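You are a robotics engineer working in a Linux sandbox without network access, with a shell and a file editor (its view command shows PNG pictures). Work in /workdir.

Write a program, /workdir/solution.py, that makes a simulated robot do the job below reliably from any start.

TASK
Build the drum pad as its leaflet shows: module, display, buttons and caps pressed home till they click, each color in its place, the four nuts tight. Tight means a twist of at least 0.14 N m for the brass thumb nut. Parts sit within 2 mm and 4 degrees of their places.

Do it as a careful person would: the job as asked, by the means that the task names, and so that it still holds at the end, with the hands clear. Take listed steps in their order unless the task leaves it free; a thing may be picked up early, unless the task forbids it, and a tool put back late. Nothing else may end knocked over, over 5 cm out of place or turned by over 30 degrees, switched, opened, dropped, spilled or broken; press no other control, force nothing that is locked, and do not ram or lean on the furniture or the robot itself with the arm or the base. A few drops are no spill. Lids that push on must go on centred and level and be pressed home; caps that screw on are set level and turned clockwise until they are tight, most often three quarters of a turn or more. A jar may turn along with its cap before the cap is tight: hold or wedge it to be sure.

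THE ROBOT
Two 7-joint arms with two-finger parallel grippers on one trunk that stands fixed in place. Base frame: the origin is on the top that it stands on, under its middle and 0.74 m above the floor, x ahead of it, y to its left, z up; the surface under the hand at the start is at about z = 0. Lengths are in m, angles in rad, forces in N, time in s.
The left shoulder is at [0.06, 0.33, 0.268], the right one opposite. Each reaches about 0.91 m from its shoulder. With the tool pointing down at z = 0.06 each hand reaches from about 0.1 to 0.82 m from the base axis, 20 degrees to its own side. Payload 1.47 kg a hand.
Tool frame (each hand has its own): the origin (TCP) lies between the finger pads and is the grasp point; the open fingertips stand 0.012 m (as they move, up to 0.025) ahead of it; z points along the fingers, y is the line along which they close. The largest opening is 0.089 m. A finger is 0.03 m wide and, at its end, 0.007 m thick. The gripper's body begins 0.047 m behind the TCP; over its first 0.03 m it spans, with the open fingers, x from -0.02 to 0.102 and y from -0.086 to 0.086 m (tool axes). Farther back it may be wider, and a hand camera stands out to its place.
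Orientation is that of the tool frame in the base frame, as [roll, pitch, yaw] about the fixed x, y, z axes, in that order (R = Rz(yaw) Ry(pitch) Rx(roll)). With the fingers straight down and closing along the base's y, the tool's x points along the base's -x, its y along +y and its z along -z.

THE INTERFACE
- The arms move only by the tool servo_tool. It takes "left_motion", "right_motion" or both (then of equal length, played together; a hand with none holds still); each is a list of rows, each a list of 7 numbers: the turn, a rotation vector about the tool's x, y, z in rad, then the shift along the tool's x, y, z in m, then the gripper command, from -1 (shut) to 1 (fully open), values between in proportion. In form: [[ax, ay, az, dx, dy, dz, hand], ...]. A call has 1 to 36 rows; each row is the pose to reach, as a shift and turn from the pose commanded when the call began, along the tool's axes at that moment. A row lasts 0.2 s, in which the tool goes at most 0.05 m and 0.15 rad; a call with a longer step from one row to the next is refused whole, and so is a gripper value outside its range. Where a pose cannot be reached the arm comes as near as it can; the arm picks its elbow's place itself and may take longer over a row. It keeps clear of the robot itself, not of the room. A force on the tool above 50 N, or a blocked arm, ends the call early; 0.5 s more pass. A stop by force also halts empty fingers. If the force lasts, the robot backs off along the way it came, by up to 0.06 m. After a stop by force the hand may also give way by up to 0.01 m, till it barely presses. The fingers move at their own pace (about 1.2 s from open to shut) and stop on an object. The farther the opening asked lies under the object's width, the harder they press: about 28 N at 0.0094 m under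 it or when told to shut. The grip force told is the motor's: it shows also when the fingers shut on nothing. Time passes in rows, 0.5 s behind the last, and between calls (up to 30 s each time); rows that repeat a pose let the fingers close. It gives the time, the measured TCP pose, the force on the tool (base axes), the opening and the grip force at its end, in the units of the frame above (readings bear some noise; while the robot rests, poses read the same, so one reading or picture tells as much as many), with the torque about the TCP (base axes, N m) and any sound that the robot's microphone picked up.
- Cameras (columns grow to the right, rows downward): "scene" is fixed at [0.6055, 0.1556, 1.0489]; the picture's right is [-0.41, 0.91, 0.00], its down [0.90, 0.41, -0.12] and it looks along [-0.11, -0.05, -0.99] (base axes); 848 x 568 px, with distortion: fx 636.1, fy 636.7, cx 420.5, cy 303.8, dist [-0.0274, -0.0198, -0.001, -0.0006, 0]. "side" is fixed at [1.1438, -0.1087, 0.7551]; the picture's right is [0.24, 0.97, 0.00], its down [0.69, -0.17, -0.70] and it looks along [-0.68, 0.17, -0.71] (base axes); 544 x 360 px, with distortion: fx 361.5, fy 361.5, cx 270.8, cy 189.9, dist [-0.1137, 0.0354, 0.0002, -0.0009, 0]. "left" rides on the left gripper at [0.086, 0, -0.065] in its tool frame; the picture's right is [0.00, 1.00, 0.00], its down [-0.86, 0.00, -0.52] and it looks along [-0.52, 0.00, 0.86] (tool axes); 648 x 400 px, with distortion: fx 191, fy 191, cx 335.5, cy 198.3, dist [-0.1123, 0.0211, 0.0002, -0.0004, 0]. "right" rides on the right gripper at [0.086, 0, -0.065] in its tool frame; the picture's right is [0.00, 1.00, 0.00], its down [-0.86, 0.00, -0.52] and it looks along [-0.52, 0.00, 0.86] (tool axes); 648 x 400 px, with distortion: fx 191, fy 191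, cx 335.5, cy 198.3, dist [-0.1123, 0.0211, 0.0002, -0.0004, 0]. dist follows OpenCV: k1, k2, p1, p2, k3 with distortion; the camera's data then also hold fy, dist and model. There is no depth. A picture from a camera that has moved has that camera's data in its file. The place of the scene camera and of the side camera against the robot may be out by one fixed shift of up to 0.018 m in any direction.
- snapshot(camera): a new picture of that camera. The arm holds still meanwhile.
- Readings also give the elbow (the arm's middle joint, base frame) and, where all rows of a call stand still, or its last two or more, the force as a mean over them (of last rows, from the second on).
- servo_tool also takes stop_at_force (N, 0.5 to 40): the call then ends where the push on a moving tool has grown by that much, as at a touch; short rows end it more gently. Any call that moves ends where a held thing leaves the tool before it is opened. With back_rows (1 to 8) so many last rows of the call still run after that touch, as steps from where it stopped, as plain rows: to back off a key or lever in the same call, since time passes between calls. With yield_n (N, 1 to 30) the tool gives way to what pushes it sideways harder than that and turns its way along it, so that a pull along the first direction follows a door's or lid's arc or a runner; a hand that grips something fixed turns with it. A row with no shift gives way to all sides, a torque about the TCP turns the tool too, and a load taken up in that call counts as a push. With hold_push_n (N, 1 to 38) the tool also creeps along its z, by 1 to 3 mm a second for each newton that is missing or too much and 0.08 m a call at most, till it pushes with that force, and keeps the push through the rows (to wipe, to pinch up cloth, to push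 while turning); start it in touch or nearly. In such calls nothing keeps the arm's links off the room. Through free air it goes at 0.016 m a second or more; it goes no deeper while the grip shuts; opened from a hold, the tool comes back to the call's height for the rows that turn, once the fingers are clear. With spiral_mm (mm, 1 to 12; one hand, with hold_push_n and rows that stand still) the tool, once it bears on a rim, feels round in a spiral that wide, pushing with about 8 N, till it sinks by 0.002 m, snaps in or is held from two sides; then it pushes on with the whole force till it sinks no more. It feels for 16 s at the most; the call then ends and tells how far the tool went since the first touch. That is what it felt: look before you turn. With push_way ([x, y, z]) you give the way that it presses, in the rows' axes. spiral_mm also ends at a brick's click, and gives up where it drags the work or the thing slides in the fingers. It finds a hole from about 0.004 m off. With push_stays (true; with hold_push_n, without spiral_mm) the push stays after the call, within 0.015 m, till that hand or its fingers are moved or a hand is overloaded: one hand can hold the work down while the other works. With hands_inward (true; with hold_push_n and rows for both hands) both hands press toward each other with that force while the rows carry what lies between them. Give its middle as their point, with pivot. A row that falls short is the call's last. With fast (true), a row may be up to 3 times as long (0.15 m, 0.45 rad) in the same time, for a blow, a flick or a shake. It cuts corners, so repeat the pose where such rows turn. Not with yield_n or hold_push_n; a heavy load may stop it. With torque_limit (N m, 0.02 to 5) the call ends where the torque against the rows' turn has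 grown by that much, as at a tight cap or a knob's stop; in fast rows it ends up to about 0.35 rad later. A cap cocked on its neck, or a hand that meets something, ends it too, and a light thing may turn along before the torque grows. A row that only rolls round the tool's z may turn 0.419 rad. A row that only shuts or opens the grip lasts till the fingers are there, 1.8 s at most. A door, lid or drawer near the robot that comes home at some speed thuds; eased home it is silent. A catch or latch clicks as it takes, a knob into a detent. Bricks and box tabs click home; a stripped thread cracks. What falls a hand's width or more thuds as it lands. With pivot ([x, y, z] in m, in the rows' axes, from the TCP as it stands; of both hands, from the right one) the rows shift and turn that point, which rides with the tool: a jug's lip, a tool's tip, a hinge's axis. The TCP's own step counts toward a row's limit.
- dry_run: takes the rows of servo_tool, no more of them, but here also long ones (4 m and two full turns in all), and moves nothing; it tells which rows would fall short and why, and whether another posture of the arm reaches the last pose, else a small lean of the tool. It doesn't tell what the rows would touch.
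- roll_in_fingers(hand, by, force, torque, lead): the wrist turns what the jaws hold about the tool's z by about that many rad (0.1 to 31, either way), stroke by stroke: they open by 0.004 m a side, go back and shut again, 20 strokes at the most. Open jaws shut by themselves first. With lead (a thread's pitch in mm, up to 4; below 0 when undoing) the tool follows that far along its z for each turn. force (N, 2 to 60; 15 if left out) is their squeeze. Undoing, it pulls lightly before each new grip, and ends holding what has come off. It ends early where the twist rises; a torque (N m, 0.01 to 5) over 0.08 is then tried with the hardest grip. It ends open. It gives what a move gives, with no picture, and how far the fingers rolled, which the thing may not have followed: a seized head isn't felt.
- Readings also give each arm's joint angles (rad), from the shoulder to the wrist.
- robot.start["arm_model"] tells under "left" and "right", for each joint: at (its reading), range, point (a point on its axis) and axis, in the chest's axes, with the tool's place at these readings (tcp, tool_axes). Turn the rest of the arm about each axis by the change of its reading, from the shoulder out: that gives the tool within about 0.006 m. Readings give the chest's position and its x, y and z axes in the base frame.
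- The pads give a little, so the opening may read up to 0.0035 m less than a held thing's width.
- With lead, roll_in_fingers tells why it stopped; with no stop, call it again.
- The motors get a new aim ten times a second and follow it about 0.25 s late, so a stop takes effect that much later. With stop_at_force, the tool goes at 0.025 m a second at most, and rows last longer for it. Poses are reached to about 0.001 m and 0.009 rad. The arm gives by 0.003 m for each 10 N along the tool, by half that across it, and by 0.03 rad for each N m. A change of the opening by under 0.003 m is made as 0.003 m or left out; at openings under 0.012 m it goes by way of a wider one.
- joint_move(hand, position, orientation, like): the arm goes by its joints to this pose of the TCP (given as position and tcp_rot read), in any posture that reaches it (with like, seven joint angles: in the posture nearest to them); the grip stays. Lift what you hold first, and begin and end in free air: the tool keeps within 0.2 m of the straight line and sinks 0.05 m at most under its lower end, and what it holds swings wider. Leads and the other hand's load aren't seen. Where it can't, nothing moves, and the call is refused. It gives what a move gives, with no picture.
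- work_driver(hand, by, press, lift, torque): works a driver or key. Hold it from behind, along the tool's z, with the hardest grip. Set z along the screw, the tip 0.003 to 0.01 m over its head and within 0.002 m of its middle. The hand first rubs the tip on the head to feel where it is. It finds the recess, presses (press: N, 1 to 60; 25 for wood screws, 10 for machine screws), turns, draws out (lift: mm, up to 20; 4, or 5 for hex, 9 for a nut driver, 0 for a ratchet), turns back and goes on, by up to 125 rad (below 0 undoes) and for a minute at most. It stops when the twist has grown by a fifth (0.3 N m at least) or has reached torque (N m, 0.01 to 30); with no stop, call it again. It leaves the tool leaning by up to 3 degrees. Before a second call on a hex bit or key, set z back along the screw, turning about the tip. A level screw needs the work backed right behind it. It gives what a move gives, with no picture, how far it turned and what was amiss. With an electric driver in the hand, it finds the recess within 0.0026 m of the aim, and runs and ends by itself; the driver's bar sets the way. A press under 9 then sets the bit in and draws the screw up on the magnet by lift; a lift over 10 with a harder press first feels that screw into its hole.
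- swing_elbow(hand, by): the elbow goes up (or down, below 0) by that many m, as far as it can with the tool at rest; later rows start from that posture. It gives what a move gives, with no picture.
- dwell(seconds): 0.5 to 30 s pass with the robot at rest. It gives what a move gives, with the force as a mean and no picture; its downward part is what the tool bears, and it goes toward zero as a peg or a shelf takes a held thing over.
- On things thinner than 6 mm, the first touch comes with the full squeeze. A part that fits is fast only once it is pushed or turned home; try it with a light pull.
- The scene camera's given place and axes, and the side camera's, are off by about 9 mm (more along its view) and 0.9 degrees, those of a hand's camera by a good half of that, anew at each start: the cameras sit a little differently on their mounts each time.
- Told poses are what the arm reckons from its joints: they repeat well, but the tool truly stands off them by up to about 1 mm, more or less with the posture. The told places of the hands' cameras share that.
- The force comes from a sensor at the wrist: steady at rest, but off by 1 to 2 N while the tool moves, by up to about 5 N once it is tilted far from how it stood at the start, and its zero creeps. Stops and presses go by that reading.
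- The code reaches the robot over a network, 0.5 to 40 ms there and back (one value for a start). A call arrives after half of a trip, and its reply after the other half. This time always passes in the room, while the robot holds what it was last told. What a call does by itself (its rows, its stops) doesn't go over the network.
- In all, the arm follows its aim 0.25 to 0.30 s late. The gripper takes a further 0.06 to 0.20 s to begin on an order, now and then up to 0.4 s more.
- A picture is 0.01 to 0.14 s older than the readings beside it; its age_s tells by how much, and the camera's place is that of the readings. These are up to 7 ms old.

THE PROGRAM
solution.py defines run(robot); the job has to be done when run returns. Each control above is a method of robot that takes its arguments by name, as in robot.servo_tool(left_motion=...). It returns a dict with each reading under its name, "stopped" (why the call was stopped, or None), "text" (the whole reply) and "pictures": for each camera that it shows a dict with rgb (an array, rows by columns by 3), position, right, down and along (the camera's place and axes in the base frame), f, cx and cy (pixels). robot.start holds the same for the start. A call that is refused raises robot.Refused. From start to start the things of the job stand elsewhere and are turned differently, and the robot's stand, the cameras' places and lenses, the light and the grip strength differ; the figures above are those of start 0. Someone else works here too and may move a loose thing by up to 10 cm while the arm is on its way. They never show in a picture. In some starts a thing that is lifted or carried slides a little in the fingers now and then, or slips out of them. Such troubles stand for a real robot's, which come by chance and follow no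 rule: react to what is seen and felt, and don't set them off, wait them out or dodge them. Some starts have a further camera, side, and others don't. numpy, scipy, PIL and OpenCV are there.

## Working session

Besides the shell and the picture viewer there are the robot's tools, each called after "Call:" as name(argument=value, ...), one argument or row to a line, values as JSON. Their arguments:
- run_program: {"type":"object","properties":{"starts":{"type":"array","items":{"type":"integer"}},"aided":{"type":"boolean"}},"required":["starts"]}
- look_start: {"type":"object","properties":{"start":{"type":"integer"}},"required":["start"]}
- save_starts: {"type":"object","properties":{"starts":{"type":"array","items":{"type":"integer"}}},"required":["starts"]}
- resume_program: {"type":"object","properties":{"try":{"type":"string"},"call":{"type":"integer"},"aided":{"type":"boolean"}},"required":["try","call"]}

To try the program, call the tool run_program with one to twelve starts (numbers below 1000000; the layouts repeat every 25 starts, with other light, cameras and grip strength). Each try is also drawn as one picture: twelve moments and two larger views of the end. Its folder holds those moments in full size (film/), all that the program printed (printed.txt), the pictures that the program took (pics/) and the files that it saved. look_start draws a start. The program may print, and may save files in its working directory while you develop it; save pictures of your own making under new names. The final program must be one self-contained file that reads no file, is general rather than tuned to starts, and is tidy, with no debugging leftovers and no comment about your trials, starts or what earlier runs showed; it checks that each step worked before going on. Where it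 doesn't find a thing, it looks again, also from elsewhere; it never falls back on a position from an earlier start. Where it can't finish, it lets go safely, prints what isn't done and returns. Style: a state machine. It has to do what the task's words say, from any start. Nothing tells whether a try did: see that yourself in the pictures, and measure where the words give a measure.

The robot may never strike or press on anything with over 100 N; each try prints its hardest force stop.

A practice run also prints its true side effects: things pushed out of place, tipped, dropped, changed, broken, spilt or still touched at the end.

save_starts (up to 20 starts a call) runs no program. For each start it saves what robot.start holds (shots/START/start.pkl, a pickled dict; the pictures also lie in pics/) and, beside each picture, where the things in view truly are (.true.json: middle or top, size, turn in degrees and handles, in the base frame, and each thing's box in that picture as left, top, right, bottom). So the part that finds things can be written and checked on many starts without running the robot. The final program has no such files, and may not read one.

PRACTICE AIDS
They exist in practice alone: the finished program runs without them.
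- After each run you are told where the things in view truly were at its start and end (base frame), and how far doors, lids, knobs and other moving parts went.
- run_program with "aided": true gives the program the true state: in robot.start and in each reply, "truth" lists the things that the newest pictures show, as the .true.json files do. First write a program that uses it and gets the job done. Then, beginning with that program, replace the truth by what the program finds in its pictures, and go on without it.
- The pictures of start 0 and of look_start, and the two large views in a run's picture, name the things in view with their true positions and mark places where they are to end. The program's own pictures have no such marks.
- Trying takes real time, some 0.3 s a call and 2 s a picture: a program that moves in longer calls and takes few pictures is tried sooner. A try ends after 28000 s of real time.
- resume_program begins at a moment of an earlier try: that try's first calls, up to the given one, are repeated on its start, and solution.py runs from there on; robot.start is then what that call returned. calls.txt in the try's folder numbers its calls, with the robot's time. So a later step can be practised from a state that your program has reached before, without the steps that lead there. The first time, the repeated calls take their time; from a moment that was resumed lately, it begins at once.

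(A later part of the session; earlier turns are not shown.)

```bash
cd /workdir && cat src/d_arm.py
```

```text
# ------------------------------------------------------------------------------------------------
# The arms
# ------------------------------------------------------------------------------------------------

WRIST = np.array([0, 0, -0.25])
BRISK = (0.08, 0.3)
STEADY = (0.03, 0.14)
SLOW = (0.005, 0.1)
FEELING = (0.002, 0.1)


class Setback(Exception):
    """Something didn't go as it should; the text tells what."""


class Arm:
    """One arm: its readings, the pose last commanded (aim), its kinematics and its moves."""

    def __init__(self, robot, side):
        self.robot, self.side = robot, side
        chest = Pose(robot.start["chest position"], np.transpose(robot.start["chest axes"]))
        model = robot.start["arm_model"][side]
        self.zero, self.limits = np.array(model["at"]), np.array(model["range"])
        self.pivots, self.hinges = chest(model["point"]), unit(model["axis"] @ chest.R.T)
        tool_axes = turn(turn_vector(np.transpose(model["tool_axes"])))
        self.tool = chest * Pose(model["tcp"], tool_axes)
        self.shoulder, self.senses = self.pivots[0], np.sign(self.hinges[:, 2])
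        outward = np.sign(self.shoulder[1]) * 25 * DEG
        self.home = Pose(self.shoulder + 0.27 * level(outward), pointing(outward)).at_height(0.36)
        self.mount, self.bias, self.grip = MOUNT, np.zeros(3), FULL_OPENING
        self.missed, self.clicked = [], False
        self.read(robot.start)
        self.aim = self.pose

    def read(self, reply):
        def value(name):
            return np.array(reply[f"{self.side}_{name}"], float)

        axes = Rotation.from_euler("xyz", value("tcp_rot")).as_matrix()
        self.reading = Pose(value("position"), axes)
        self.joints, self.opening = value("joint angles"), float(value("gripper_width"))
        self.force, self.torque = value("ft_force"), value("ft_torque")
        self.clicked |= any(sound in str(reply.get("heard")) for sound in ("snap", "click"))
        return reply

    @property
    def pose(self):
        return self.reading.shifted(self.bias)

    @property
    def twist(self):
        """How far the last joint has turned the camera's side to the left."""
        return self.joints[6] * self.senses[6]

    def look(self):
        return View(self.robot.snapshot(camera=self.side)["pictures"][self.side], self)

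    def azimuth(self, point):
        return heading(point - self.shoulder)

    def forward(self, joints):
        """For rows of joint angles: the tool's poses, and a point and the axis of each joint."""
        link, points, axes = Poses(0 * joints[:, :3], [np.eye(3)] * len(joints)), [], []
        for pivot, hinge, angles in zip(self.pivots, self.hinges, (joints - self.zero).T):
            points.append(link.p + link.R @ pivot)
            axes.append(link.R @ hinge)
            turned = link.R @ Rotation.from_rotvec(np.outer(angles, hinge)).as_matrix()
            link = Poses(points[-1] - turned @ pivot, turned)
        return link * self.tool, np.stack(points, 1), np.stack(axes, 1)

    def polar(self, tools):
        """The wrist's radius and azimuth about the shoulder, and the tool's angles from there."""
        wrist = tools.p + tools.R @ WRIST
        yaw, lean, roll = pointing_angles(tools.R)
        azimuth = self.azimuth(wrist)
        return np.array([apart(wrist, self.shoulder), azimuth, wrap(yaw - azimuth), lean, roll])

    def postures(self, tools):
        """Joint angles with the elbow high for these poses, and which are in easy reach."""
        _, azimuth, twist, lean, roll = self.polar(tools)
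        joints = np.tile([0, 0, 0, 1.6, 0, np.pi - 1.6, 0], (len(tools), 1))
        joints[:, 0], joints[:, 6] = azimuth * self.senses[0], twist * self.senses[6]
        free = [0, 1, 3, 4, 5, 6]
        for share in np.minimum(np.arange(15) / 7, 1):
            wanted = pointing(azimuth + twist, lean * share, roll * share)
            reached, points, axes = self.forward(joints)
            error = np.c_[tools.p + (tools.R - wanted) @ WRIST - reached.p,
                          turn_vector(wanted @ reached.R.transpose(0, 2, 1))]
            slope = np.concatenate([np.cross(axes, reached.p[:, None] - points), axes], 2)[:, free]
            step = np.linalg.solve(slope @ slope.transpose(0, 2, 1) + 1e-4 * np.eye(6),
                                   slope @ error[..., None])[..., 0]
            joints[:, free] += step / np.maximum(1, np.abs(step).max(1, keepdims=True) / 0.5)
        spare = np.minimum(joints - self.limits[:, 0], self.limits[:, 1] - joints).min(1)
        easy = ((np.abs(error).max(1) < MM) & (spare > 0.1) & (joints[:, 1] > -1)
                & (joints[:, 3] > 0.4) & (joints[:, 5] > 0.3))
        for pose in self.missed:
            easy &= (np.linalg.norm(tools.p - pose.p, axis=1) > 0.08) | (
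                (tools.R * pose.R).sum((1, 2)) < 1 + 2 * np.cos(0.3))
        return joints, easy

    def play(self, poses, **options):
        """Runs through poses, one a row. True if it was stopped on the way."""
        command = float(np.clip(2 * self.grip / FULL_OPENING - 1, -1, 1))
        for first in range(0, len(poses), 36):
            rows, last = [], np.zeros(3)
            for pose in poses[first:first + 36]:
                vector = turn_vector(self.aim.R.T @ pose.R)
                last = min(vector, vector - 2 * np.pi * unit(vector),
                           key=lambda v: np.linalg.norm(v - last))
                rows.append([*map(float, last), *map(float, self.aim.local(pose.p)), command])
            reply = self.read(self.robot.servo_tool(**{f"{self.side}_motion": rows}, **options))
            self.aim = self.pose if reply["stopped"] or "hold_push_n" in options else pose
            if reply["stopped"]:
                return True
        return False

    @staticmethod
    def spaced(path, pace):
        """Picks rows from a finely sampled path, evenly and no farther apart than pace allows."""
        steps = np.array([a.step_to(b) for a, b in zip(path, path[1:])])
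        lengths = (np.linalg.norm(steps.reshape(-1, 2, 3), axis=2) / pace).max(1) + 1e-9
        gone, rows = np.r_[0, np.cumsum(lengths)], []
        for mark in np.linspace(0, gone[-1], int(np.ceil(gone[-1])) + 1)[1:]:
            k = min(np.searchsorted(gone, mark), len(steps)) - 1
            rows.append(path[k].nudged(steps[k] * (mark - gone[k]) / lengths[k]))
        return rows

    def move(self, goal, pace=STEADY, **options):
        """A short, straight move. True if it was stopped."""
        return self.play(self.spaced([self.aim, goal], pace), **options)

    def lift(self, by):
        return self.move(self.aim.raised(by))

    def lower(self, by, force, pace=FEELING):
        """Goes down by so much, or till it touches with that force. True if it touched."""
        return self.move(self.aim.raised(-by), pace, stop_at_force=force)

    def follow(self, path, goal, pace):
        """Goes up to a path, along it and down to goal."""
        rows = []
        for leg in ([self.aim, path[0]], path, [path[-1], goal]):
            if not all(pose.near(leg[0], 0.1 * MM, 0.001) for pose in leg):
                rows += self.spaced(leg, pace) + leg[-1:]
        stopped = self.play(rows or [goal], fast=pace is BRISK)
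        if not stopped and not self.pose.near(goal, 2 * MM, 0.015):
            stopped = self.play([goal] * 2)
        if stopped:
            raise Setback(f"the {self.side} arm was stopped on its way")
        if not self.pose.near(goal, 2 * MM, 0.015):
            self.aim = self.pose
            if self.pose.near(goal, 15 * MM, 0.1):
                self.move(goal)
        if not self.pose.near(goal, 3 * MM, 0.03):
            self.aim = self.pose
            self.missed.append(goal)
            raise Setback(f"the {self.side} arm fell short")
        if abs(self.joints[2] * np.sin(self.joints[1])) > (0.15 if self.joints[1] > 0.55 else 0.4):
            self.read(self.robot.swing_elbow(hand=self.side, by=0.3))

    def settle(self, goal, distance=0.3 * MM, angle=0.012):
        """Goes to goal and takes out what the readings show to be left."""
        for _ in range(4):
            if self.pose.near(goal, distance, angle):
                break
            step = self.pose.step_to(goal)
            step[3:] *= np.linalg.norm(step[3:]) > angle
            self.move(self.aim.nudged(step))

    def open_to(self, opening):
        self.grip = opening
        self.play([self.aim])

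    def press(self, force):
        """Presses down in stages, without pushing sideways, till it clicks or force is reached."""
        zero, start = self.force, self.pose.p[2]
        self.lower(0.012, 4)
        for _ in range(16):
            push = self.force - zero
            if self.clicked or push[2] > force - 1 or start - self.pose.p[2] > 0.02:
                break
            depth = np.clip((force - push[2]) / 4, 0.6, 3.5)
            self.move(self.aim.shifted(np.r_[push[:2] / 6, -depth] * MM))

    def roll_to(self, twist, **options):
        """Turns about the tool's axis till the last joint stands at twist. True if stopped."""
        angles = np.linspace(0, self.twist - twist, int(abs(self.twist - twist) / 0.41) + 2)[1:]
        return self.play([self.aim * Pose.flat((0, 0, 0), a) for a in angles], **options)

    def unwind(self):
        """In free air, brings the joints back to the usual posture if they have left it."""
        joints = self.postures(Poses.of(self.pose))[0][0]
        if np.abs(joints - self.joints).max() > 1.3:
            self.read(self.robot.joint_move(
                hand=self.side, position=self.reading.p.tolist(), like=joints.tolist(),
                orientation=Rotation.from_matrix(self.reading.R).as_euler("xyz").tolist()))
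            self.aim = self.pose
```

```bash
cd /workdir && cat src/h_job.py dev.py e1.py
```

```text
# ------------------------------------------------------------------------------------------------
# The job
# ------------------------------------------------------------------------------------------------

LOOKING = 0.056
TIGHT = 0.2
STROKE = 2.8
THREAD = 0.8 * MM
IN_HAND = np.array([1.2 * MM, 0.1 * MM, 0.5 * MM, 0.004, 0.02, 0.05])


class Job:
    """The state machine. Each state is a method that returns the next; None ends the job."""

    def __init__(self, robot):
        self.robot = robot
        self.arms = [Arm(robot, side) for side in ("right", "left")]
        self.arm, self.todo = self.arms[0], list(STEPS)
        self.planner = self.bench = None
        self.part = self.plan = self.held = self.place = self.seat = None
        self.width = 0.0
        self.setbacks = self.moves = self.tries = self.states = 0

    def run(self):
        state = self.survey
        while state:
            self.states += 1
            try:
                state = state()
            except (Setback, self.robot.Refused) as trouble:
                print(f"Setback with {self.step}: {trouble}.")
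                self.setbacks += 1
                state = self.recover if self.setbacks < 14 else None
        print("Not done: " + ", ".join(map(str, self.todo)) + "." if self.todo else "All done.")

    @property
    def step(self):
        return self.todo[0] if self.todo else "the last move"

    # Helpers

    def travel(self, goal, opening=None):
        """Takes the working arm to goal, over everything and with what it holds."""
        arm, load, pace = self.arm, np.zeros((0, 3)), BRISK
        if self.held and self.step.kind in PANELS:
            boxes = PANELS[self.step.kind].blocks
            load, pace = self.held(box_points(*boxes[0], 0.02)), STEADY
        elif self.held:
            load = self.part.at(self.held).skin
        if opening is not None and arm.aim.p[2] < 0.09 and opening > arm.grip:
            arm.lift(0.09 - arm.aim.p[2])
        arm.grip = arm.grip if opening is None else opening
        arm.follow(self.planner.route(arm, goal, load) if self.planner else [goal], goal, pace)
        if self.held and arm.opening < self.width - 5 * MM:
            raise Setback("it left the fingers")

    def park(self):
        if not self.arm.pose.near(self.arm.home, 0.01, 0.05):
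            self.travel(self.arm.home, FULL_OPENING)
            self.arm.unwind()

    def use(self, arm):
        if arm is not self.arm:
            self.park()
            self.arm = arm

    def view_from(self, pose, opening=LOOKING):
        """A list of the view from that pose; it is empty if there is no pose."""
        if pose is None:
            return []
        self.travel(pose, opening)
        return [self.arm.look()]

    def scene_view(self):
        for arm in self.arms:
            self.use(arm)
        self.park()
        return View(self.robot.snapshot(camera="scene")["pictures"]["scene"])

    def own_panel(self):
        """The loose panel on the working arm's side, and that side of the mat."""
        return ("plate", -1) if self.arm.side == "right" else ("board", 1)

    def views_over(self, point, height, turns):
        yaws = self.arm.azimuth(point) + np.array(turns) * DEG
        return [view for yaw in yaws for view in self.view_from(
            self.planner.viewpoint(self.arm, point, height, yaw=yaw), FULL_OPENING)]

    def views_along_mat(self, v):
        points = self.bench.mat([(self.own_panel()[1] * u, v, MAT) for u in (0.36, 0.21, 0.06)])
        return [view for point in points for view in self.views_over(point, 0.21, [0])]

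    def find(self, views, centre, radius, lost=False):
        """Brings the map up to date around centre. Gives the nearest part for this step there."""
        views = [view if hasattr(view, "tints") else self.bench.paint(view) for view in views]
        found = self.bench.find_parts(views, centre, radius, self.step.colour if lost else None)
        self.bench.renew(found, views, centre, radius, [(s.kind, s.colour) for s in self.todo])
        return min((part for part in self.wanted() if part in found),
                   key=lambda part: apart(part.pose.p, centre), default=None)

    def wanted(self):
        return [part for part in self.bench.loose
                if (part.kind, part.colour) == (self.step.kind, self.step.colour)]

    def take(self, pose):
        """Comes down on the thing at that pose as planned and closes the fingers on it."""
        arm, plan = self.arm, self.plan
        self.travel(plan.pick.raised(HOVER), plan.opening)
        arm.settle(plan.pick.raised(HOVER), 0.7 * MM)
        arm.lower(arm.pose.p[2] - plan.pick.p[2], 6, SLOW)
        if arm.pose.p[2] > plan.pick.p[2] + 2 * MM:
            raise Setback("the fingers met something on their way down")
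        arm.open_to(0)
        self.width, held = plan.opening - 2 * GAP, plan.pick.inverse() * pose
        if not -4.5 * MM < arm.opening - self.width < 1.5 * MM:
            arm.open_to(max(plan.opening, arm.opening + GAP))
            raise Setback("the fingers didn't close on it as they should")
        self.held = held.shifted(arm.pose.local(plan.pick.p) * [1, 0, 1])
        self.place = self.bench.case.inverse() * plan.put * held
        self.tries, arm.clicked = 0, False

    def height(self):
        """How far what is held stands above its seat."""
        return (self.arm.pose * self.held).p[2] - self.seat.p[2]

    def lower_in(self, entry, loose, push, reach):
        """Lowers what is held onto its seat, and feels for the way in. True if it went in."""
        arm, goal = self.arm, self.seat * self.held.inverse()
        arm.move(goal.at_height(arm.aim.p[2]))
        if not arm.lower(self.height() - entry - 2 * MM, 5, SLOW):
            arm.settle(goal.raised(entry + 2 * MM), angle=0.003 if push < 8 else 0.012)
            arm.lower(self.height() + 2 * MM, 5)
        if self.height() > loose and not arm.clicked:
            arm.play([arm.aim] * 3, hold_push_n=push, spiral_mm=reach)
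        if self.height() < loose or arm.clicked:
            return True
        self.tries += 1
        if self.tries > 2:
            raise Setback("it doesn't go in")
        return False

    def let_go(self):
        self.held = None
        self.arm.open_to(self.plan.opening)

    def done(self):
        if self.step.kind not in PANELS:
            self.bench.fitted.append(self.part.at(self.place))
        self.todo.pop(0)
        self.setbacks = self.moves = self.states = 0
        self.part = None
        return self.choose

    # States: finding things

    def survey(self):
        """Finds the panels, calibrates both hands' cameras on them and maps the parts."""
        scene = self.scene_view()
        rough, panels, views = search_kit(scene), {}, [scene]
        self.bench = Bench(rough, search_leaflet(scene, rough["case"]))
        self.planner = Planner(self.bench, self.arms)
        for arm in self.arms:
            self.use(arm)
            name, side = self.own_panel()
            own = self.views_over(rough[name].p, 0.2, [70 * side, -70 * side])
            along = self.views_along_mat(-0.17)
            case = self.views_over(rough["case"]((0.05 * side, 0, 0)), 0.2, [60, -60])
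            shown = [name] * len(own) + [None] * len(along) + ["case"] * len(case)
            found, misfit = calibrate(arm, own + along + case, shown, rough)
            if misfit > 0.4 or not {name, "case"} <= set(found):
                raise Setback(f"the {arm.side} camera's pictures don't agree")
            off = panels.setdefault("case", found["case"]).p - found["case"].p
            arm.bias, panels[name] = arm.bias + off, found[name].shifted(off)
            views += own + along + case
        align_scene(scene, rough, panels)
        self.bench = Bench(panels, search_leaflet(scene, panels["case"]))
        self.planner = Planner(self.bench, self.arms)
        self.scene_camera = scene.told
        self.find(views, self.bench.case.p, 0.62)
        return self.choose

    def choose(self):
        if not self.todo or self.setbacks > 8 or self.states > 90:
            return self.finish
        if self.step.kind in PANELS:
            return self.take_panel
        if self.part not in self.wanted():
            self.part = min(self.wanted(), key=lambda part: part.pose.tilt - part.score, default=None)
        return self.inspect if self.part else self.search

    def search(self):
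        """Looks over the whole mat again for a part that is missing."""
        scene = self.scene_view()
        scene.told = self.scene_camera
        views = [scene]
        for arm in self.arms:
            self.use(arm)
            views += self.views_along_mat(-0.17) + self.views_along_mat(0.02)
        if not self.find(views, self.bench.case.p, 0.62, lost=True):
            raise Setback("it is nowhere to be seen")
        return self.choose

    def inspect(self):
        """Looks at the part from two sides or more, and plans what to do with it."""
        point = self.part.pose.p
        plan = self.planner.for_part(self.part, self.step, self.moves)
        self.use(plan.arm if plan else min(self.arms, key=lambda a: abs(apart(point, a.shoulder) - 0.45)))
        viewpoint = functools.partial(self.planner.viewpoint, self.arm)
        above = plan.pick.raised(HOVER) if plan else viewpoint(point, 0.17)
        views = self.view_from(viewpoint(point, 0.17, unlike=[above(MOUNT.p)] if above else []))
        views += self.view_from(above)
        self.part = self.find(views, point, 0.07, lost=True)
        if not self.part:
            for _ in range(2):
                views += self.view_from(viewpoint(point, 0.22, unlike=[v.camera.p for v in views]))
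            self.part = self.find(views[-2:], point, 0.16, lost=True)
            return self.choose
        if self.part.lead < 0.05 and self.part.kind in ("nut", "cap"):
            for way in (1, -1):
                side = way * level(heading(self.part.pose.axis))
                views += self.view_from(viewpoint(self.part.pose.p, 0.13, side=side))
            self.part = self.find(views, self.part.pose.p, 0.03, lost=True)
        self.plan = self.part and self.planner.for_part(self.part, self.step, self.moves)
        if not self.plan:
            self.part = None
            raise Setback("there is no way to take it")
        return self.take_part if self.plan.arm is self.arm or plan is self.plan else self.choose

    # States: the board and the plate

    def take_panel(self):
        """Looks at the case from where the panel will hang over it, then takes the panel."""
        name = self.step.kind
        for look_at in ("case", name, None):
            self.plan = self.planner.for_panel(self.step)
            if not self.plan:
                raise Setback("there is no way to take it")
            self.use(self.plan.arm)
            if look_at == "case":
                view, = self.view_from(self.plan.put.raised(0.022), self.plan.opening)
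                self.seat = self.bench.locate(view, "case", LOOSE) * self.step.place
            elif look_at:
                view, = self.view_from(self.plan.pick.raised(HOVER), self.plan.opening)
                self.bench.locate(view, name)
        self.take(self.bench.panels[name])
        return self.fit_panel

    def fit_panel(self):
        """Hangs the panel over the case, sees how it sits in the fingers and lowers it."""
        arm, name = self.arm, self.step.kind
        self.travel((self.seat * self.held.inverse()).raised(0.022))
        pose, share = fit_edges(PANELS[name].edges, arm.pose * self.held, [arm.look()], LOOSE,
                                (8, 5, 3, 2, 1.5, 1.2))
        if share < 0.45:
            raise Setback("it doesn't show as it should in the fingers")
        self.held = arm.pose.inverse() * pose
        if not self.lower_in({"board": 0.007, "plate": 0.015}[name], 2 * MM, 7, 2.5):
            arm.lift(0.022 - self.height())
            return self.fit_panel
        self.let_go()
        self.bench.mounted[name] = self.step.place
        self.bench.update()
        return self.done()

    # States: the small parts

    def take_part(self):
        pose = self.part.pose
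        self.take(Pose.flat(pose.p, pose.yaw) if self.plan.final else pose)
        self.bench.loose.remove(self.part)
        return self.fit_part if self.plan.final else self.set_down

    def set_down(self):
        """Puts the part on a free spot of the mat, turned as planned."""
        self.travel(self.plan.put.raised(0.01))
        self.arm.lower(self.arm.pose.p[2] - self.plan.put.p[2] + MM, 4, (0.003, 0.1))
        pose = self.arm.pose * self.held
        self.let_go()
        if pose.tilt < 35 * DEG:
            pose = Pose.flat(pose.p, pose.yaw).at_height(MAT + self.part.shape.height / 2)
        self.part = self.part.at(pose)
        self.bench.loose.append(self.part)
        self.moves += 1
        self.arm.lift(HOVER)
        return self.choose

    def fit_part(self):
        """Holds the part over its seat, sees both in one picture and lowers it in."""
        arm, fit = self.arm, FITS[self.step.kind]
        self.travel((self.bench.case * self.place * self.held.inverse()).raised(0.08 - fit.foot))
        view = self.bench.paint(arm.look())
        seen = [view.in_tool_frame()]
        held = polish(improve(self.part.at(self.held), seen, IN_HAND), seen, IN_HAND)
        self.held = held.pose
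        view.hide(arm.pose(held.skin))
        self.bench.locate(view)
        self.seat = self.bench.case * self.place
        if not self.lower_in(fit.entry, fit.loose, fit.push, 3.5):
            arm.lift(fit.entry + 0.005 - self.height())
            return self.fit_part
        self.let_go()
        return self.screw if self.step.kind == "nut" else self.press

    def above_part(self):
        """Shuts the fingers a little above the fitted part. Gives the tool's height at its top."""
        arm = self.arm
        top = self.seat.p[2] + self.part.shape.height / 2 + tip_lead(0)
        arm.move(Pose(self.seat.p, arm.aim.R).at_height(top + 0.007))
        arm.open_to(0)
        return top

    def press(self):
        """Presses the part home with the shut fingers."""
        arm = self.arm
        if not arm.clicked:
            top = self.above_part()
            arm.press(44)
            arm.move(arm.pose.at_height(top + 0.007))
        if not arm.clicked:
            raise Setback("it didn't click")
        return self.done()

    def screw(self):
        """Runs the nut down stroke by stroke, till the twist shows that it is tight."""
        arm = self.arm
        for _ in range(12):
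            arm.roll_to(STROKE)
            arm.open_to(0)
            tight = arm.roll_to(-STROKE, torque_limit=TIGHT)
            arm.open_to(self.plan.opening)
            if tight:
                return self.done()
            lowest = self.seat.p[2] - self.part.shape.height / 2 + 2.5 * MM + tip_lead(self.width)
            arm.aim, goal = arm.aim, arm.aim.at_height(max(arm.aim.p[2] - THREAD, lowest))
            arm.move(goal)
        raise Setback("it doesn't get tight")

    # States: trouble and the end

    def recover(self):
        """Gets the hand clear, and puts down what it still holds."""
        arm = self.arm
        arm.aim = arm.pose
        arm.play([arm.aim] * 2)
        if self.held and arm.opening < self.width - 5 * MM:
            if self.part:
                self.part = self.part.at((arm.pose * self.held).at_height(0.02))
                self.bench.loose.append(self.part)
            self.held = None
        arm.lift(max(0.12 - arm.aim.p[2], 0.01))
        if self.held and self.step.kind in PANELS:
            self.travel((self.bench.panels[self.step.kind] * self.held.inverse()).raised(0.01))
            arm.lower(0.013, 4)
            self.let_go()
        elif self.held:
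            self.plan = self.planner.set_aside(arm, self.part.at(self.held), self.plan.opening) or self.plan
            return self.set_down
        self.park()
        if self.setbacks > 8:
            return self.finish
        return self.choose if hasattr(self, "scene_camera") else self.survey

    def finish(self):
        for arm in self.arms:
            self.use(arm)
        self.park()


def run(robot):
    Job(robot).run()


# ---- development only: recorder ----
import pickle, time, traceback, os
OUT = open('out.txt', 'w')
np.set_printoptions(suppress=True, linewidth=200)
def log(*a):
    print(*[np.round(x, 4) if isinstance(x, (np.ndarray, float)) else x for x in a], file=OUT, flush=True)
def things(o):
    T=o.get('truth',[]);return T['things'] if isinstance(T,dict) else T
class Recorder:
    def __init__(s, robot):
        s._r = robot; s.start = robot.start; s.Refused = robot.Refused; s.f = open('rec.pkl', 'wb'); s.last = robot.start; s.n = 0; s.clock = 0; s.truth=[]
        pickle.dump(('start', {}, s.slim(robot.start)), s.f); s.t0 = time.time()
    def slim(s, o):
        o = dict(o)
        if o.get('pictures'): o['pictures'] = {c: {k: (cv2.imencode('.png', np.asarray(v,np.uint8))[1] if k == 'rgb' else v) for k, v in p.items()} for c, p in o['pictures'].items()}
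        return o
    def __getattr__(s, name):
        def call(**kw):
            s.n += 1
            try:
                o = getattr(s._r, name)(**kw)
            except s._r.Refused as e:
                pickle.dump((name, kw, ('refused', str(e))), s.f); s.f.flush(); log('  REFUSED', name, str(e)); raise
            pickle.dump((name, kw, s.slim(o)), s.f); s.f.flush(); s.last = o; s.clock = o.get('clock', s.clock)
            if name == 'snapshot': s.truth = things(o)
            ex = {k[:70]: str(v)[:70] for k, v in o.items() if v is not None and k not in ('text', 'taken', 'pictures', 'truth', 'clock', 'chest position', 'chest axes') and not k.startswith(('left_', 'right_', 'left joints', 'right joints', 'hardest', 'stops so'))}
            side = kw.get('hand') or ('left' if 'left_motion' in kw else 'right')
            opts = {k: v for k, v in kw.items() if not k.endswith('motion') and k != 'fast'}
            if name != 'snapshot': log('     #%d %.1f %s %s n%d' % (s.n, s.clock, side[0], name[:5], len(kw.get(side + '_motion', []))), (np.array(o[side + '_position']) * 1000).round(1), 'w%.1f' % (o[side + '_gripper_width'] * 1000), 'F', o[side + '_ft_force'], 'Tz', o[side + '_ft_torque'][2], opts or '', ex or '')
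            else: log('     #%d look' % s.n, kw['camera'])
            return o
        return call
def desc(p):
    if not p:return 'NONE'
    a=pointing_angles(p.pick.R);b=pointing_angles(p.put.R)
    return '%s %s c%.1f pick(l%d r%d) put(l%d R%.2f)'%(p.arm.side[0],'FIT' if p.final else 'stage',p.cost,a[1]/DEG,a[2]/DEG,b[1]/DEG,apart(p.put.p,p.arm.shoulder))
def versus(robot, pose, word):
    T=[t for t in robot.truth if word in t['name']]
    if not T: return ''
    t=min(T,key=lambda t:np.linalg.norm(pose.p-t['centre']));e=(pose.p-t['centre'])/MM
    return '' if np.linalg.norm(e)>25 else 'ERR %s tilt %.1f/%s yaw %.2f'%(e.round(2),pose.tilt/DEG,t['tilt'],wrap(pose.yaw-t['yaw']*DEG)/DEG)
class Saver(pickle.Pickler):
    def persistent_id(s, o):
        if isinstance(o, Recorder): return 'robot'
        if isinstance(o, Relief): return 'relief'
class Loader(pickle.Unpickler):
    def persistent_load(s, k): return s.robot if k == 'robot' else None
    def find_class(s, m, n): return globals()[n] if n in globals() and not m.startswith(('numpy','builtins','copy')) else super().find_class(m, n)
def load_job(path, robot):
    L = Loader(open(path, 'rb')); L.robot = robot; job, name = L.load()
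    if job.bench: job.bench.update()
    return job, name
STATES = [n for n in ('survey choose search inspect take_panel fit_panel check_panel take_part set_down fit_part press screw check_nut recover finish').split() if hasattr(Job, n)]
def instrument():
    import sys, types
    if __name__ not in sys.modules or getattr(sys.modules[__name__], 'Job', None) is not Job:
        m = types.ModuleType(__name__); m.__dict__.update(globals()); sys.modules[__name__] = m
    os.makedirs('st', exist_ok=True)
    def wrapped(name, f):
        def state(job):
            r = job.robot
            if name != 'choose':
                log('STATE #%d %.1f %s %s wall %d' % (r.n, r.clock, name, job.step, time.time() - r.t0))
                with open('st/%d_%s.pkl' % (r.n, name), 'wb') as o: Saver(o).dump((job, name))
            if globals().get('STOP') and STOP(job, name): return None
            try: nxt = f(job)
            except Setback as e: log('SETBACK', job.step, e); raise
            if name == 'survey': log('  parts', len(job.bench.loose), 'bias', [(a.bias/MM).round(1) for a in job.arms])
            if name == 'inspect' and job.part: log('  part sc %.2f lead %.2f tilt %d' % (job.part.score, job.part.lead, job.part.pose.tilt / DEG), desc(job.plan), versus(r, job.part.pose, job.part.kind))
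            return nxt
        return state
    for n in STATES: setattr(Job, n, wrapped(n, getattr(Job, n)))
    f0 = Job.lower_in
    def lower_in(job, *a):
        k = job.step.kind
        log('  held', (job.held.p / MM).round(2), (turn_vector((job.seat*job.held.inverse()).R@job.plan.put.R.T) / DEG).round(2), versus(job.robot, job.arm.pose * job.held, k))
        for n in job.bench.mounted: log('  ', n, versus(job.robot, job.bench.panels[n], n))
        try: return f0(job, *a)
        finally: log('  height %.1f' % (job.height() / MM), 'clicked', job.arm.clicked, 'xy', (job.arm.pose.R.T@((job.arm.pose * job.held).p - job.seat.p) / MM).round(2)[:2])
    Job.lower_in = lower_in
    f1 = globals()['fit_edges']
    def fit_edges(*a, **k):
        o = f1(*a, **k); log('  fit_edges n%d share %.2f' % (len(a[0]), o[1]), (a[1].step_to(o[0]) * [1000,1000,1000,57.3,57.3,57.3]).round(2)); return o
    globals()['fit_edges'] = fit_edges
def run(robot):
    robot = Recorder(robot); instrument()
    try:
        if globals().get('RESUME'):
            job, name = load_job(RESUME, robot); robot.n = int(os.path.basename(RESUME).split('_')[0])
            job.survey = getattr(job, name); job.run()
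        else:
            job = Job(robot)
            if globals().get('PREP'): PREP(job)
            job.run()
    except Exception: log(traceback.format_exc()); raise
    log('END', robot.clock, 'wall', time.time() - robot.t0, [str(s) for s in job.todo])
STOP=lambda job,name: job.todo and job.step.kind=='nut' and len(job.todo)<16
```

```bash
cd /workdir && cat src/g_plan.py src/f_bench.py
```

```text
# ------------------------------------------------------------------------------------------------
# Planning
# ------------------------------------------------------------------------------------------------

HOVER = 0.05
GAP = 4 * MM
LEANS = np.array([-15, 70]) * DEG
BOWL = np.vstack([ring(0, 0, -60 * np.cos(a), 60 * np.sin(a), 8)[:, :3] for a in (0.3, 0.8, 1.4)])


def hand_room(relief, tools, opening):
    """For each pose, by how many mm the hand keeps clear of what's beside it; 0 if it doesn't."""
    room, skin = np.zeros(len(tools)), hand_skin(round(opening, 3))
    for first in range(0, len(tools), 200):
        left = np.arange(first, min(first + 200, len(tools)))
        points = tools[left](skin)
        for margin in (2, 3, 5, 8, 12):
            clear = (points[..., 2] - relief.widened(margin)(points) > 1.2 * MM).all(1)
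            left, points = left[clear], points[clear]
            room[left] = margin
    return room


def cramped(room):
    """The cost of having so little room."""
    return np.where(room > 0, 12 / np.maximum(room, 1) ** 2, np.inf)


class Planner:
    """Finds paths, viewpoints and grasps that are in reach and clear of what's on the bench."""

    def __init__(self, bench, arms):
        self.bench, self.arms = bench, arms

    def strain(self, arm, tools, relief):
        """A cost for each pose: low in a comfortable posture, endless if the arm can't be there."""
        if not len(tools):
            return np.zeros(0)
        joints, easy = arm.postures(tools)
        _, points, axes = arm.forward(joints)
        upper = points[:, 1:2] + np.linspace(0.2, 1, 12)[:, None] * (points[:, 2:3] - points[:, 1:2])
        inward = axes[:, 1:2] * -np.sign(axes[:, 1:2, 1:2] * arm.shoulder[1])
        edge = self.bench.leaflet(line(LEAFLET[2], LEAFLET[3], 40)[:, :3])
        gap = np.min([np.linalg.norm((upper + shift * inward)[:, :, None] - edge, axis=3).min((1, 2))
                      + slack for shift, slack in ((0.065, 0), (0, 0.012))], 0)
        wrist = np.stack([points[:, 5] + 0.025 * axes[:, 5], points[:, 5] - 0.025 * axes[:, 5],
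                          points[:, 6], points[:, 6] - 0.09 * tools.R[:, :, 2],
                          0.7 * points[:, 5] + 0.3 * points[:, 3]], 1)[:, :, None] + BOWL
        easy &= (wrist[..., 2] > relief.widened(12)(wrist)).all((1, 2)) & (gap > 0.058)
        cost = (ramp(gap, 0.08, 0.058) ** 2 * 25 + ramp(joints[:, 3], 0.9, 0.4)
                + ramp(joints[:, 5], 0.7, 0.3) + ramp(joints[:, 3], 2.7, 3.1) + ramp(np.abs(joints[:, [4, 6]]).max(1), 2.5, 3)
                + 0.08 * np.abs(joints - arm.joints)[:, [0, 4, 6]].sum(1))
        return np.where(easy, cost, np.inf)

    def access(self, arm, tools, relief, cost):
        """The cost with the strain added of coming down to each pose from above."""
        cost, possible = np.array(cost, float), np.isfinite(cost)
        cost[possible] += np.maximum(*(self.strain(arm, tools[possible].raised(by), relief)
                                       for by in (0, HOVER)))
        return cost

    def route(self, arm, goal, load):
        """A path round the shoulder from above the arm's aim to above goal, over everything."""
        relief = self.bench.obstacles()
        ends = arm.polar(Poses.of(arm.aim, goal))
        ends[2, 0] = arm.twist + wrap(ends[2, 0] - arm.twist)
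        share = np.linspace(0, 1, 25)
        radius, azimuth, twist, lean, roll = ends[:, :1] + share * np.diff(ends)
        skin = np.vstack([hand_skin(round(max(arm.opening, arm.grip), 3)), load])
        routes = []
        for ease in (0, 0.4, 1):
            bow = ease * np.sin(np.pi * share)
            axes = pointing(azimuth + twist, lean * (1 - bow), roll * (1 - bow))
            wrist = arm.shoulder + (radius + bow * (0.42 - radius) / 2)[:, None] * level(azimuth)
            tools = Poses((wrist - axes @ WRIST) * [1, 1, 0], axes)
            points = tools(skin)
            heights = (relief.widened(12)(points) + 0.015 - points[..., 2]).max(1)
            heights[[0, -1]] = np.maximum(heights[[0, -1]], [arm.aim.p[2], goal.p[2]])
            tools = tools.raised(upper_hull(heights))
            routes.append((np.isinf(self.strain(arm, tools, relief)[1:-1]).sum(), tools))
            if not routes[-1][0]:
                break
        return list(min(routes, key=lambda route: route[0])[1])

    def viewpoint(self, arm, point, height, yaw=None, side=None, unlike=()):
        """A tool pose with the camera at height and point in the free part of its picture.

        It is turned toward yaw, looks from the direction side, or differs from the views unlike.
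        """
        slants = np.array([(0, 0.25), (15, 0.1), (0, 0.7), (30, -0.1), (35, -0.5), (45, -0.8)])
        yaws, kinds = combinations(arm.azimuth(point) + np.arange(-170, 171, 20) * DEG, range(6))
        lean, ahead = slants[kinds].T
        rays = UP + ahead[:, None] * level(yaws)
        axes = pointing(yaws, lean * DEG)
        tools = Poses(point + rays * (height - point[2]) - axes @ MOUNT.p, axes)
        relief = self.bench.obstacles()
        cost = 2 * cramped(hand_room(relief, tools.raised(-0.015), FULL_OPENING))
        if yaw is not None:
            cost += 0.5 * kinds + 4 * np.abs(wrap(yaws - yaw))
        if side is not None:
            cost += 6 * np.linalg.norm(unit(rays) - unit(UP + side), axis=1)
        for other in unlike:
            cost += 3 * ramp(np.linalg.norm(unit(rays) - unit(other - point), axis=1), 0.75, 0)
        cost += self.strain(arm, tools, relief)
        return tools[cost.argmin()] if np.isfinite(cost.min()) else None

    def carry(self, thing, seat, grasps, costs, opening, keyed=True, but=None):
        """The best plan to take what is at pose thing by one of the grasps and bring it to seat."""
        picks, puts = (Poses.of(*(pose * grasp for grasp in grasps)) for pose in (thing, seat))
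        relief, plans = self.bench.obstacles(but), []
        rooms = [cramped(hand_room(relief, tools, opening)) if but else np.zeros(len(grasps))
                 for tools in (picks, puts)]
        for arm in self.arms:
            take, put = (self.access(arm, tools, relief, room + costs)
                         for tools, room in zip((picks, puts), rooms))
            change = np.abs(arm.polar(picks)[2][:, None] - arm.polar(puts)[2])
            cost = take[:, None] + put + 0.1 * change
            if keyed:
                cost[~np.eye(len(grasps), dtype=bool)] = np.inf
            first, second = np.unravel_index(cost.argmin(), cost.shape)
            plans.append(Plan(arm, picks[first], puts[second], opening, cost.min(), True))
        return cheapest(plans)

    def for_panel(self, step):
        """The board is held by its chip, the plate by the web between two of its holes."""
        if step.kind == "board":
            opening, quarters = 0.02 + 2 * GAP, np.arange(4)
            grasps = [Pose((0, 0.019, 0.003 + tip_lead(0.02)), pointing(k * np.pi / 2)) for k in quarters]
            costs = 0.3 * (quarters % 2)
        else:
            opening, grasps, costs = 0.024 + 2 * GAP, [], [0, 1, 1, 1]
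            for side, lean in ((-1, -16), (1, -16), (-1, 18), (1, 18)):
                axes = pointing(side * np.pi / 2, lean * DEG)
                corner = np.array([0, -8 - 4.5 * side / np.tan(2 * lean * DEG), -4.5]) * MM
                grasps.append(Pose(corner - axes @ [-np.sign(lean) * PAD, 0, tip_lead(0.024)], axes))
        return self.carry(self.bench.panels[step.kind], self.bench.case * step.place, grasps,
                          np.array(costs), opening)

    @staticmethod
    def fitting_grasps(kind):
        fit, shape = FITS[kind], SHAPES[kind]
        yaws = (0, np.pi) if kind == "module" else np.arange(0, 360, 15) * DEG
        place = UP * (fit.tips - shape.height / 2 + tip_lead(fit.neck))
        return [Pose(place, pointing(yaw)) for yaw in yaws]

    def for_part(self, part, step, staged):
        """A plan to fit the part, or else to set it down so that it is nearer to that."""
        seat, grasps = self.bench.case * step.place, self.fitting_grasps(part.kind)
        plan = None
        if part.pose.tilt < 7 * DEG:
            plan = self.carry(Pose.flat(part.pose.p, part.pose.yaw), seat, grasps, np.zeros(len(grasps)),
                              FITS[part.kind].neck + 2 * GAP, bool(part.shape.box), part)
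        if plan and (plan.cost < 6 or staged):
            return plan
        relief, puts = self.bench.obstacles(part), Poses.of(*(seat * grasp for grasp in grasps))
        fitters = [arm for arm in self.arms if np.isfinite(self.strain(arm, puts, relief)).any()]
        return cheapest([plan, self.staging(part, relief, fitters)])

    @staticmethod
    def moving_grasps(part):
        """Tool poses that hold the part well enough to move it, with their widths and costs."""
        fit, pose = FITS[part.kind], part.pose
        if part.kind == "module":
            ways, widths = np.vstack([pose.R.T[:2], -pose.R.T[:2]]), np.tile([0.046, fit.width], 2)
        else:
            first = unit(np.cross(UP, pose.axis) + 1e-6 * pose.R[:, 1])
            ways = np.array([turn(pose.axis * a * DEG) @ first for a in range(0, 360, 15)])
            widths = np.full(len(ways), fit.width)
        way, lean, along, depth = combinations(
            np.flatnonzero(np.abs(ways[:, 2]) < 0.53), np.array([-15, -8, 0, 12, 25, 40, 55]) * DEG,
            np.array([6, 0, -6, -9, -12]) * MM, np.array([3, 4.5, 6, 8, 11]) * MM)
        down = unit(ways[:, 2:] * ways - UP)
        axes = np.stack([np.cross(ways, down), ways, down], 2)[way]
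        axes = axes @ Rotation.from_rotvec(np.outer(lean, [0, 1, 0])).as_matrix()
        leads = np.array([tip_lead(width) for width in widths])[way]
        contact = np.c_[along, 0 * along, leads - depth]
        waist = pose(UP * (fit.waist - part.shape.height / 2))
        cost = (2.5 * ramp(depth, 8 * MM, 2 * MM) ** 2 + 1.2 * (along / (12 * MM)) ** 2
                + 2 * np.abs(ways[way, 2]) + 0.5 * np.abs(lean) + 10 * (widths[way] - fit.width))
        return Poses(waist - np.einsum("nij,nj->ni", axes, contact), axes), widths[way], cost

    def staging(self, part, relief, fitters):
        """A plan to stand the part upright on the mat, or else to lay it where that can be done."""
        tools, widths, cost = self.moving_grasps(part)
        for width in np.unique(widths):
            cost[widths == width] += cramped(hand_room(relief, tools[widths == width], width + 2 * GAP))
        costs = np.array([self.access(arm, tools, relief, cost) for arm in self.arms])
        axis = part.pose.axis @ tools.R
        skin, hand = part.skin, hand_skin(round(widths.min(), 3))
        lying = {"button": 84, "cap": 90, "nut": 90}.get(part.kind, 0) * DEG
        options = []
        for tilt in (0, lying, -lying) if lying and part.pose.tilt > 45 * DEG else (0,):
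            wanted = wrap(np.arctan2(axis[:, 0], -axis[:, 2]) - tilt)
            lean = np.clip(wanted, *LEANS)
            rest = np.abs(wanted - lean) / DEG / (12 if tilt or part.kind == "button" else 24)
            up = np.c_[np.sin(lean), 0 * lean, -np.cos(lean)]
            turned_up = np.einsum("nij,nj->ni", tools.R, up)
            foot = (skin @ turned_up.T).min(0) - (tools.p * turned_up).sum(1)
            drop = np.maximum(foot - (hand @ up.T).min(0) + 1.5 * MM, 0)
            extra = np.where((rest < 1) & (drop < 3 * MM) & (lying > 0 or rest == 0),
                             20 * bool(tilt) + 1.5 * rest ** 2 + drop / MM + 0.5 * np.abs(lean), np.inf)
            options += [(cost[k] + extra[k], arm, k, tilt, lean[k], drop[k] - foot[k])
                        for arm, cost in zip(self.arms, costs) for k in np.flatnonzero(cost + extra < 99)]
        best, tried = None, set()
        for cost, arm, k, tilt, lean, height in sorted(options, key=lambda option: option[0]):
            if best and cost + 6 > best.cost:
                break
            if (arm, tilt, round(lean / 0.15)) not in tried:
                tried.add((arm, tilt, round(lean / 0.15)))
                plan = Plan(arm, tools[k], None, widths[k] + 2 * GAP, cost + 4, False)
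                self.find_spot(plan, tools[k].inverse() * part.pose, lean, height, relief, fitters)
                best = cheapest([best, plan])
        return best

    def set_aside(self, arm, held, opening):
        """A plan to put down the part that the arm holds at the pose held."""
        lean = np.clip(np.arctan2(held.pose.axis[0], -held.pose.axis[2]), *LEANS)
        height = -(np.vstack([held.skin, hand_skin(round(opening, 3))]) @ pointing(0, lean)[2]).min()
        plan = Plan(arm, arm.aim, None, opening, 0, False)
        self.find_spot(plan, held.pose, lean, height + 1.5 * MM, self.bench.obstacles(), [arm])
        return cheapest([plan])

    def find_spot(self, plan, held, lean, height, relief, fitters):
        """Completes a plan with a free place on the mat, where the tool stands so high over it."""
        u, v = combinations(np.arange(-0.39, 0.391, 0.03), np.arange(-0.15, 0.081, 0.025))
        spots = self.bench.mat(np.c_[u, v, 0 * u])
        around = np.vstack([ring(0, 0, 0, r, 1 + r // 2)[:, :3] for r in (0, 12, 24, 34)])
        spots = spots[(relief.widened(8)(spots[:, None] + around) < MAT + MM).all(1)]
        spot, twist = combinations(range(len(spots)), np.arange(-165, 166, 15) * DEG)
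        spots = spots[spot]
        axes = pointing(plan.arm.azimuth(spots) + twist, lean)
        tools = Poses((spots - axes @ held.p) * [1, 1, 0], axes).raised(MAT + height)
        top = axes @ held.axis
        handy = [(np.abs(apart(spots, arm.shoulder) - 0.44) < 0.17)
                 & ((top[:, 2] > 0.7) | (np.abs(wrap(heading(top) - arm.azimuth(spots))) < 2.2))
                 for arm in fitters or self.arms]
        cost = (cramped(hand_room(relief, tools, plan.opening)) * 2 + 8 * ~np.any(handy, 0)
                + 3 * apart(spots, plan.pick.p))
        cost = self.access(plan.arm, tools, relief, cost)
        plan.cost += cost.min(initial=np.inf)
        if np.isfinite(plan.cost):
            plan.put = tools[cost.argmin()]


class Plan:
    """An arm takes a thing at the tool pose pick, and at put fits it (final) or sets it down."""

    def __init__(self, arm, pick, put, opening, cost, final):
        self.arm, self.pick, self.put, self.opening = arm, pick, put, opening
        self.cost, self.final = cost, final


def cheapest(plans):
    return min((plan for plan in plans if plan and np.isfinite(plan.cost)),
               key=lambda plan: plan.cost, default=None)
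# ------------------------------------------------------------------------------------------------
# What stands on the table
# ------------------------------------------------------------------------------------------------

class Relief:
    """Heights above the table, in cells of 1 mm around the mat. Called with points, it gives them."""

    CORNER = np.array([-0.7, -0.35])

    def __init__(self, mat, heights=None):
        self.mat, self.wider = mat, {}
        self.heights = np.zeros((900, 1400), np.uint16) if heights is None else heights

    def cells(self, points):
        cells = (self.mat.local(points)[..., :2] - self.CORNER) / MM + 0.5
        return np.clip(cells, 0, np.array(self.heights.shape[::-1]) - 1).astype(np.int32)

    def __call__(self, points):
        cells = self.cells(points)
        return self.heights[cells[..., 1], cells[..., 0]] * (0.1 * MM)

    def with_blocks(self, blocks):
        """With these boxes on it, each given with the pose of its frame."""
        heights = self.heights.copy()
        corners = [pose(box_points(*box, 1)) for pose, box in blocks]
        for points in sorted(corners, key=lambda points: points[:, 2].max()):
            cv2.fillConvexPoly(heights, cv2.convexHull(self.cells(points)),
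                               round(points[:, 2].max() / (0.1 * MM)))
        return Relief(self.mat, np.maximum(heights, self.heights))

    def with_parts(self, parts):
        heights = self.heights.copy()
        for part in parts:
            skin = part.skin
            np.maximum.at(heights, tuple(self.cells(skin).T[::-1]),
                          np.maximum(skin[:, 2] / (0.1 * MM), 0).astype(np.uint16))
        return Relief(self.mat, heights)

    def widened(self, by):
        """With everything wider on all sides by so many mm, or narrower."""
        if by not in self.wider:
            disc = cv2.getStructuringElement(cv2.MORPH_ELLIPSE, (2 * abs(by) + 1,) * 2)
            change = cv2.dilate if by > 0 else cv2.erode
            self.wider[by] = Relief(self.mat, change(self.heights, disc))
        return self.wider[by]


def search_kit(scene):
    """Rough poses of the three panels from the scene camera."""
    def search(name, centre, radius, yaws, cell):
        centre = np.r_[centre[:2], PANELS[name].rest]
        return search_panel(PANELS[name], scene, centre, radius, yaws, cell)

    case = search("case", (0.45, 0), 0.35, np.arange(0, 180, 4) * DEG, 4 * MM)
    if case.R[:2, 1] @ case.p[:2] > 0:
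        case = Pose.flat(case.p, case.yaw + np.pi)
    yaws = case.yaw + np.array([-4, 0, 4, 176, 180, 184]) * DEG
    return {"case": case, **{name: search(name, case.p, 0.42, yaws, 3 * MM)
                             for name in ("board", "plate")}}


def align_scene(scene, rough, panels):
    """Corrects the scene camera's place so that it shows the panels where they were measured."""
    case = panels["case"]
    edges = np.vstack([placed(PANELS[name].edges, case.inverse() * panels[name]) for name in panels])
    true, seen = (np.array([poses[name].p @ [1, 1j, 0] for name in panels])
                  for poses in (panels, rough))
    twist = np.angle(np.vdot(true - true.mean(), seen - seen.mean()))
    shown, _ = fit_edges(edges, Pose.flat(rough["case"].p, case.yaw + twist), [scene],
                         np.array([0.03] * 5 + [0.1]), (8, 6, 4, 3, 2, 1.5, 1.5))
    scene.told = case * shown.inverse() * scene.told


def search_leaflet(scene, case):
    """The pose of the leaflet's foot. It stands behind the case and is whiter than what's around."""
    points = LEAFLET_EDGES[:, :3]
    inward = unit(points.mean(0) - points) * 9 * MM
    u, v = np.meshgrid(np.arange(-0.25, 0.25, 0.006), np.arange(0.12, 0.3, 0.004))
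    feet = case.at_height(0)(np.c_[u.ravel(), v.ravel(), np.zeros(u.size)])
    white, best = scene.rgb.min(2), []
    for angle in np.arange(-30, 31, 1.5) * DEG:
        axes = turn(UP * (case.yaw + angle))
        inner, outer = (scene.project(feet[:, None] + (points + k * inward) @ axes.T) for k in (1, -1))
        seen = scene.sample(inner, scene.clear) & scene.sample(outer, scene.clear)
        scores = (np.clip(scene.sample(inner, white) - scene.sample(outer, white), -40, 50) * seen).sum(1)
        best.append((scores.max(), Pose(feet[scores.argmax()], axes)))
    return fit_edges(LEAFLET_EDGES, max(best, key=lambda b: b[0])[1], [scene], LEVEL, (4, 3, 2))[0]


class Bench:
    """The mat, the leaflet, the panels, the loose parts and the parts that are fitted."""

    def __init__(self, panels, leaflet):
        self.panels, self.leaflet = dict(panels), leaflet
        self.mat = panels["case"].at_height(0)
        self.stands = [(panels[name].at_height(0), box) for name in panels for box in PANELS[name].stand]
        self.loose, self.fitted, self.mounted = [], [], {}
        self.update()

    @property
    def case(self):
        return self.panels["case"]

    def update(self):
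        """Brings the ground up to date with the panels."""
        for name, place in self.mounted.items():
            self.panels[name] = self.case * place
        blocks = [(pose, box) for name, pose in self.panels.items() for box in PANELS[name].blocks]
        self.ground = Relief(self.mat).with_blocks(
            [(self.mat, MAT_BLOCK)] + self.stands + blocks + [(self.leaflet, b) for b in LEAFLET_BLOCKS])

    def obstacles(self, but=None):
        fitted = [part.at(self.case * part.pose) for part in self.fitted]
        return self.ground.with_parts([part for part in self.loose if part is not but] + fitted)

    def locate(self, view, name="case", freedom=LEVEL):
        """Finds a panel again, the case by all that is mounted in it. Gives its pose as seen."""
        places = {name: Pose(), **(self.mounted if name == "case" else {})}
        edges = np.vstack([placed(PANELS[key].edges, place) for key, place in places.items()])
        points = self.panels[name](edges[:, :3])
        rays = points + np.arange(0.007, 0.08, 0.002)[:, None, None] * unit(view.camera.p - points)
        edges = edges[(self.obstacles().widened(2)(rays) < rays[..., 2] + MM).all(0)]
        pose, share = fit_edges(edges, self.panels[name], [view], freedom, (3, 2, 1.5, 1.2))
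        if share < 0.6:
            top = "plate" if "plate" in places else name
            near = self.panels[top]
            rough = search_panel(PANELS[top], view, near.p, 0.11,
                                 near.yaw + np.arange(-40, 41, 2) * DEG, 2 * MM)
            again = fit_edges(edges, rough * places[top].inverse(), [view], freedom)
            pose, share = max((pose, share), again, key=lambda fit: fit[1])
        if share < 0.45:
            raise Setback(f"the {name} doesn't show where it was")
        self.panels[name] = Pose.flat(pose.p, pose.yaw).at_height(self.panels[name].p[2])
        self.update()
        return pose

    def renew(self, found, views, centre, radius, wanted):
        """Replaces the loose parts that the views show by those found, up to the numbers wanted."""
        kept = [part for part in self.loose
                if (apart(part.pose.p, centre) > radius or len(self.showing(views, part.pose.p)) < 2)
                and all(apart(part.pose.p, new.pose.p) > 0.014 for new in found)]
        self.loose, wanted = [], list(wanted)
        for part in sorted(found + kept, key=lambda part: -part.score - 0.1 * (part in found)):
            if (part.kind, part.colour) in wanted:
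                wanted.remove((part.kind, part.colour))
                self.loose.append(part)

    def paint(self, view):
        (u0, v0, _), (u1, v1, z) = MAT_BLOCK + np.array([[4, 4, 0], [-4, -4, 0]]) * MM
        paint(view, self.mat(np.mgrid[u0:u1:3 * MM, v0:v1:3 * MM, z:z:1j].reshape(3, -1).T))
        return view

    def showing(self, views, point):
        """Those of the views that show point and what is around it, the sharpest first."""
        around = point + box_points((-0.012, -0.012, 0), (0.012, 0.012, 0.012), 0.012)
        shown = []
        for view in views:
            ray = point + np.arange(0.012, 0.3, 0.002)[:, None] * unit(view.camera.p - point)
            if view.sees(around).mean() > 0.85 and (self.ground(ray) < ray[:, 2] + 3 * MM).all():
                shown.append(view)
        return sorted(shown, key=lambda view: -sharpness(view, point))[:5]

    def find_parts(self, views, centre, radius, lost=None):
        """The loose parts within radius of centre. One of the colour lost may also lie on a panel."""
        grid = ground_grid(centre, radius + 0.05, 3 * MM, 0)
        grid[..., 2] = self.ground.widened(-4)(grid) + 9 * MM
        found = [part.at(self.case * part.pose) for part in self.fitted]
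        for _, colour, point in blobs(views, grid, 3 * MM):
            u, v, _ = self.mat.local(point)
            taken = any(part.colour == colour and np.linalg.norm(part.skin - point, axis=1).min() < 0.009
                        for part in found)
            built_on = self.ground(point) > MAT + MM or any(
                PANELS[name].covers(pose, point, 4 * MM) for name, pose in self.panels.items())
            if (taken or apart(point, centre) > radius + 0.02 or abs(u) > 0.58 or not -0.235 < v < 0.24
                    or point[2] > 0.075 or (built_on and colour != lost)):
                continue
            shown = self.showing(views, point)
            part = identify(colour, point, self.ground, shown) if len(shown) > 1 else None
            if part and part.score > 0.27:
                found.append(part)
        kept = found[:len(self.fitted)]
        for part in sorted(found[len(kept):], key=lambda part: -part.score):
            if all(np.linalg.norm(part.pose.p - other.pose.p) > 0.016 for other in kept):
                kept.append(part)
        return [part for part in kept[len(self.fitted):] if apart(part.pose.p, centre) < radius]
```

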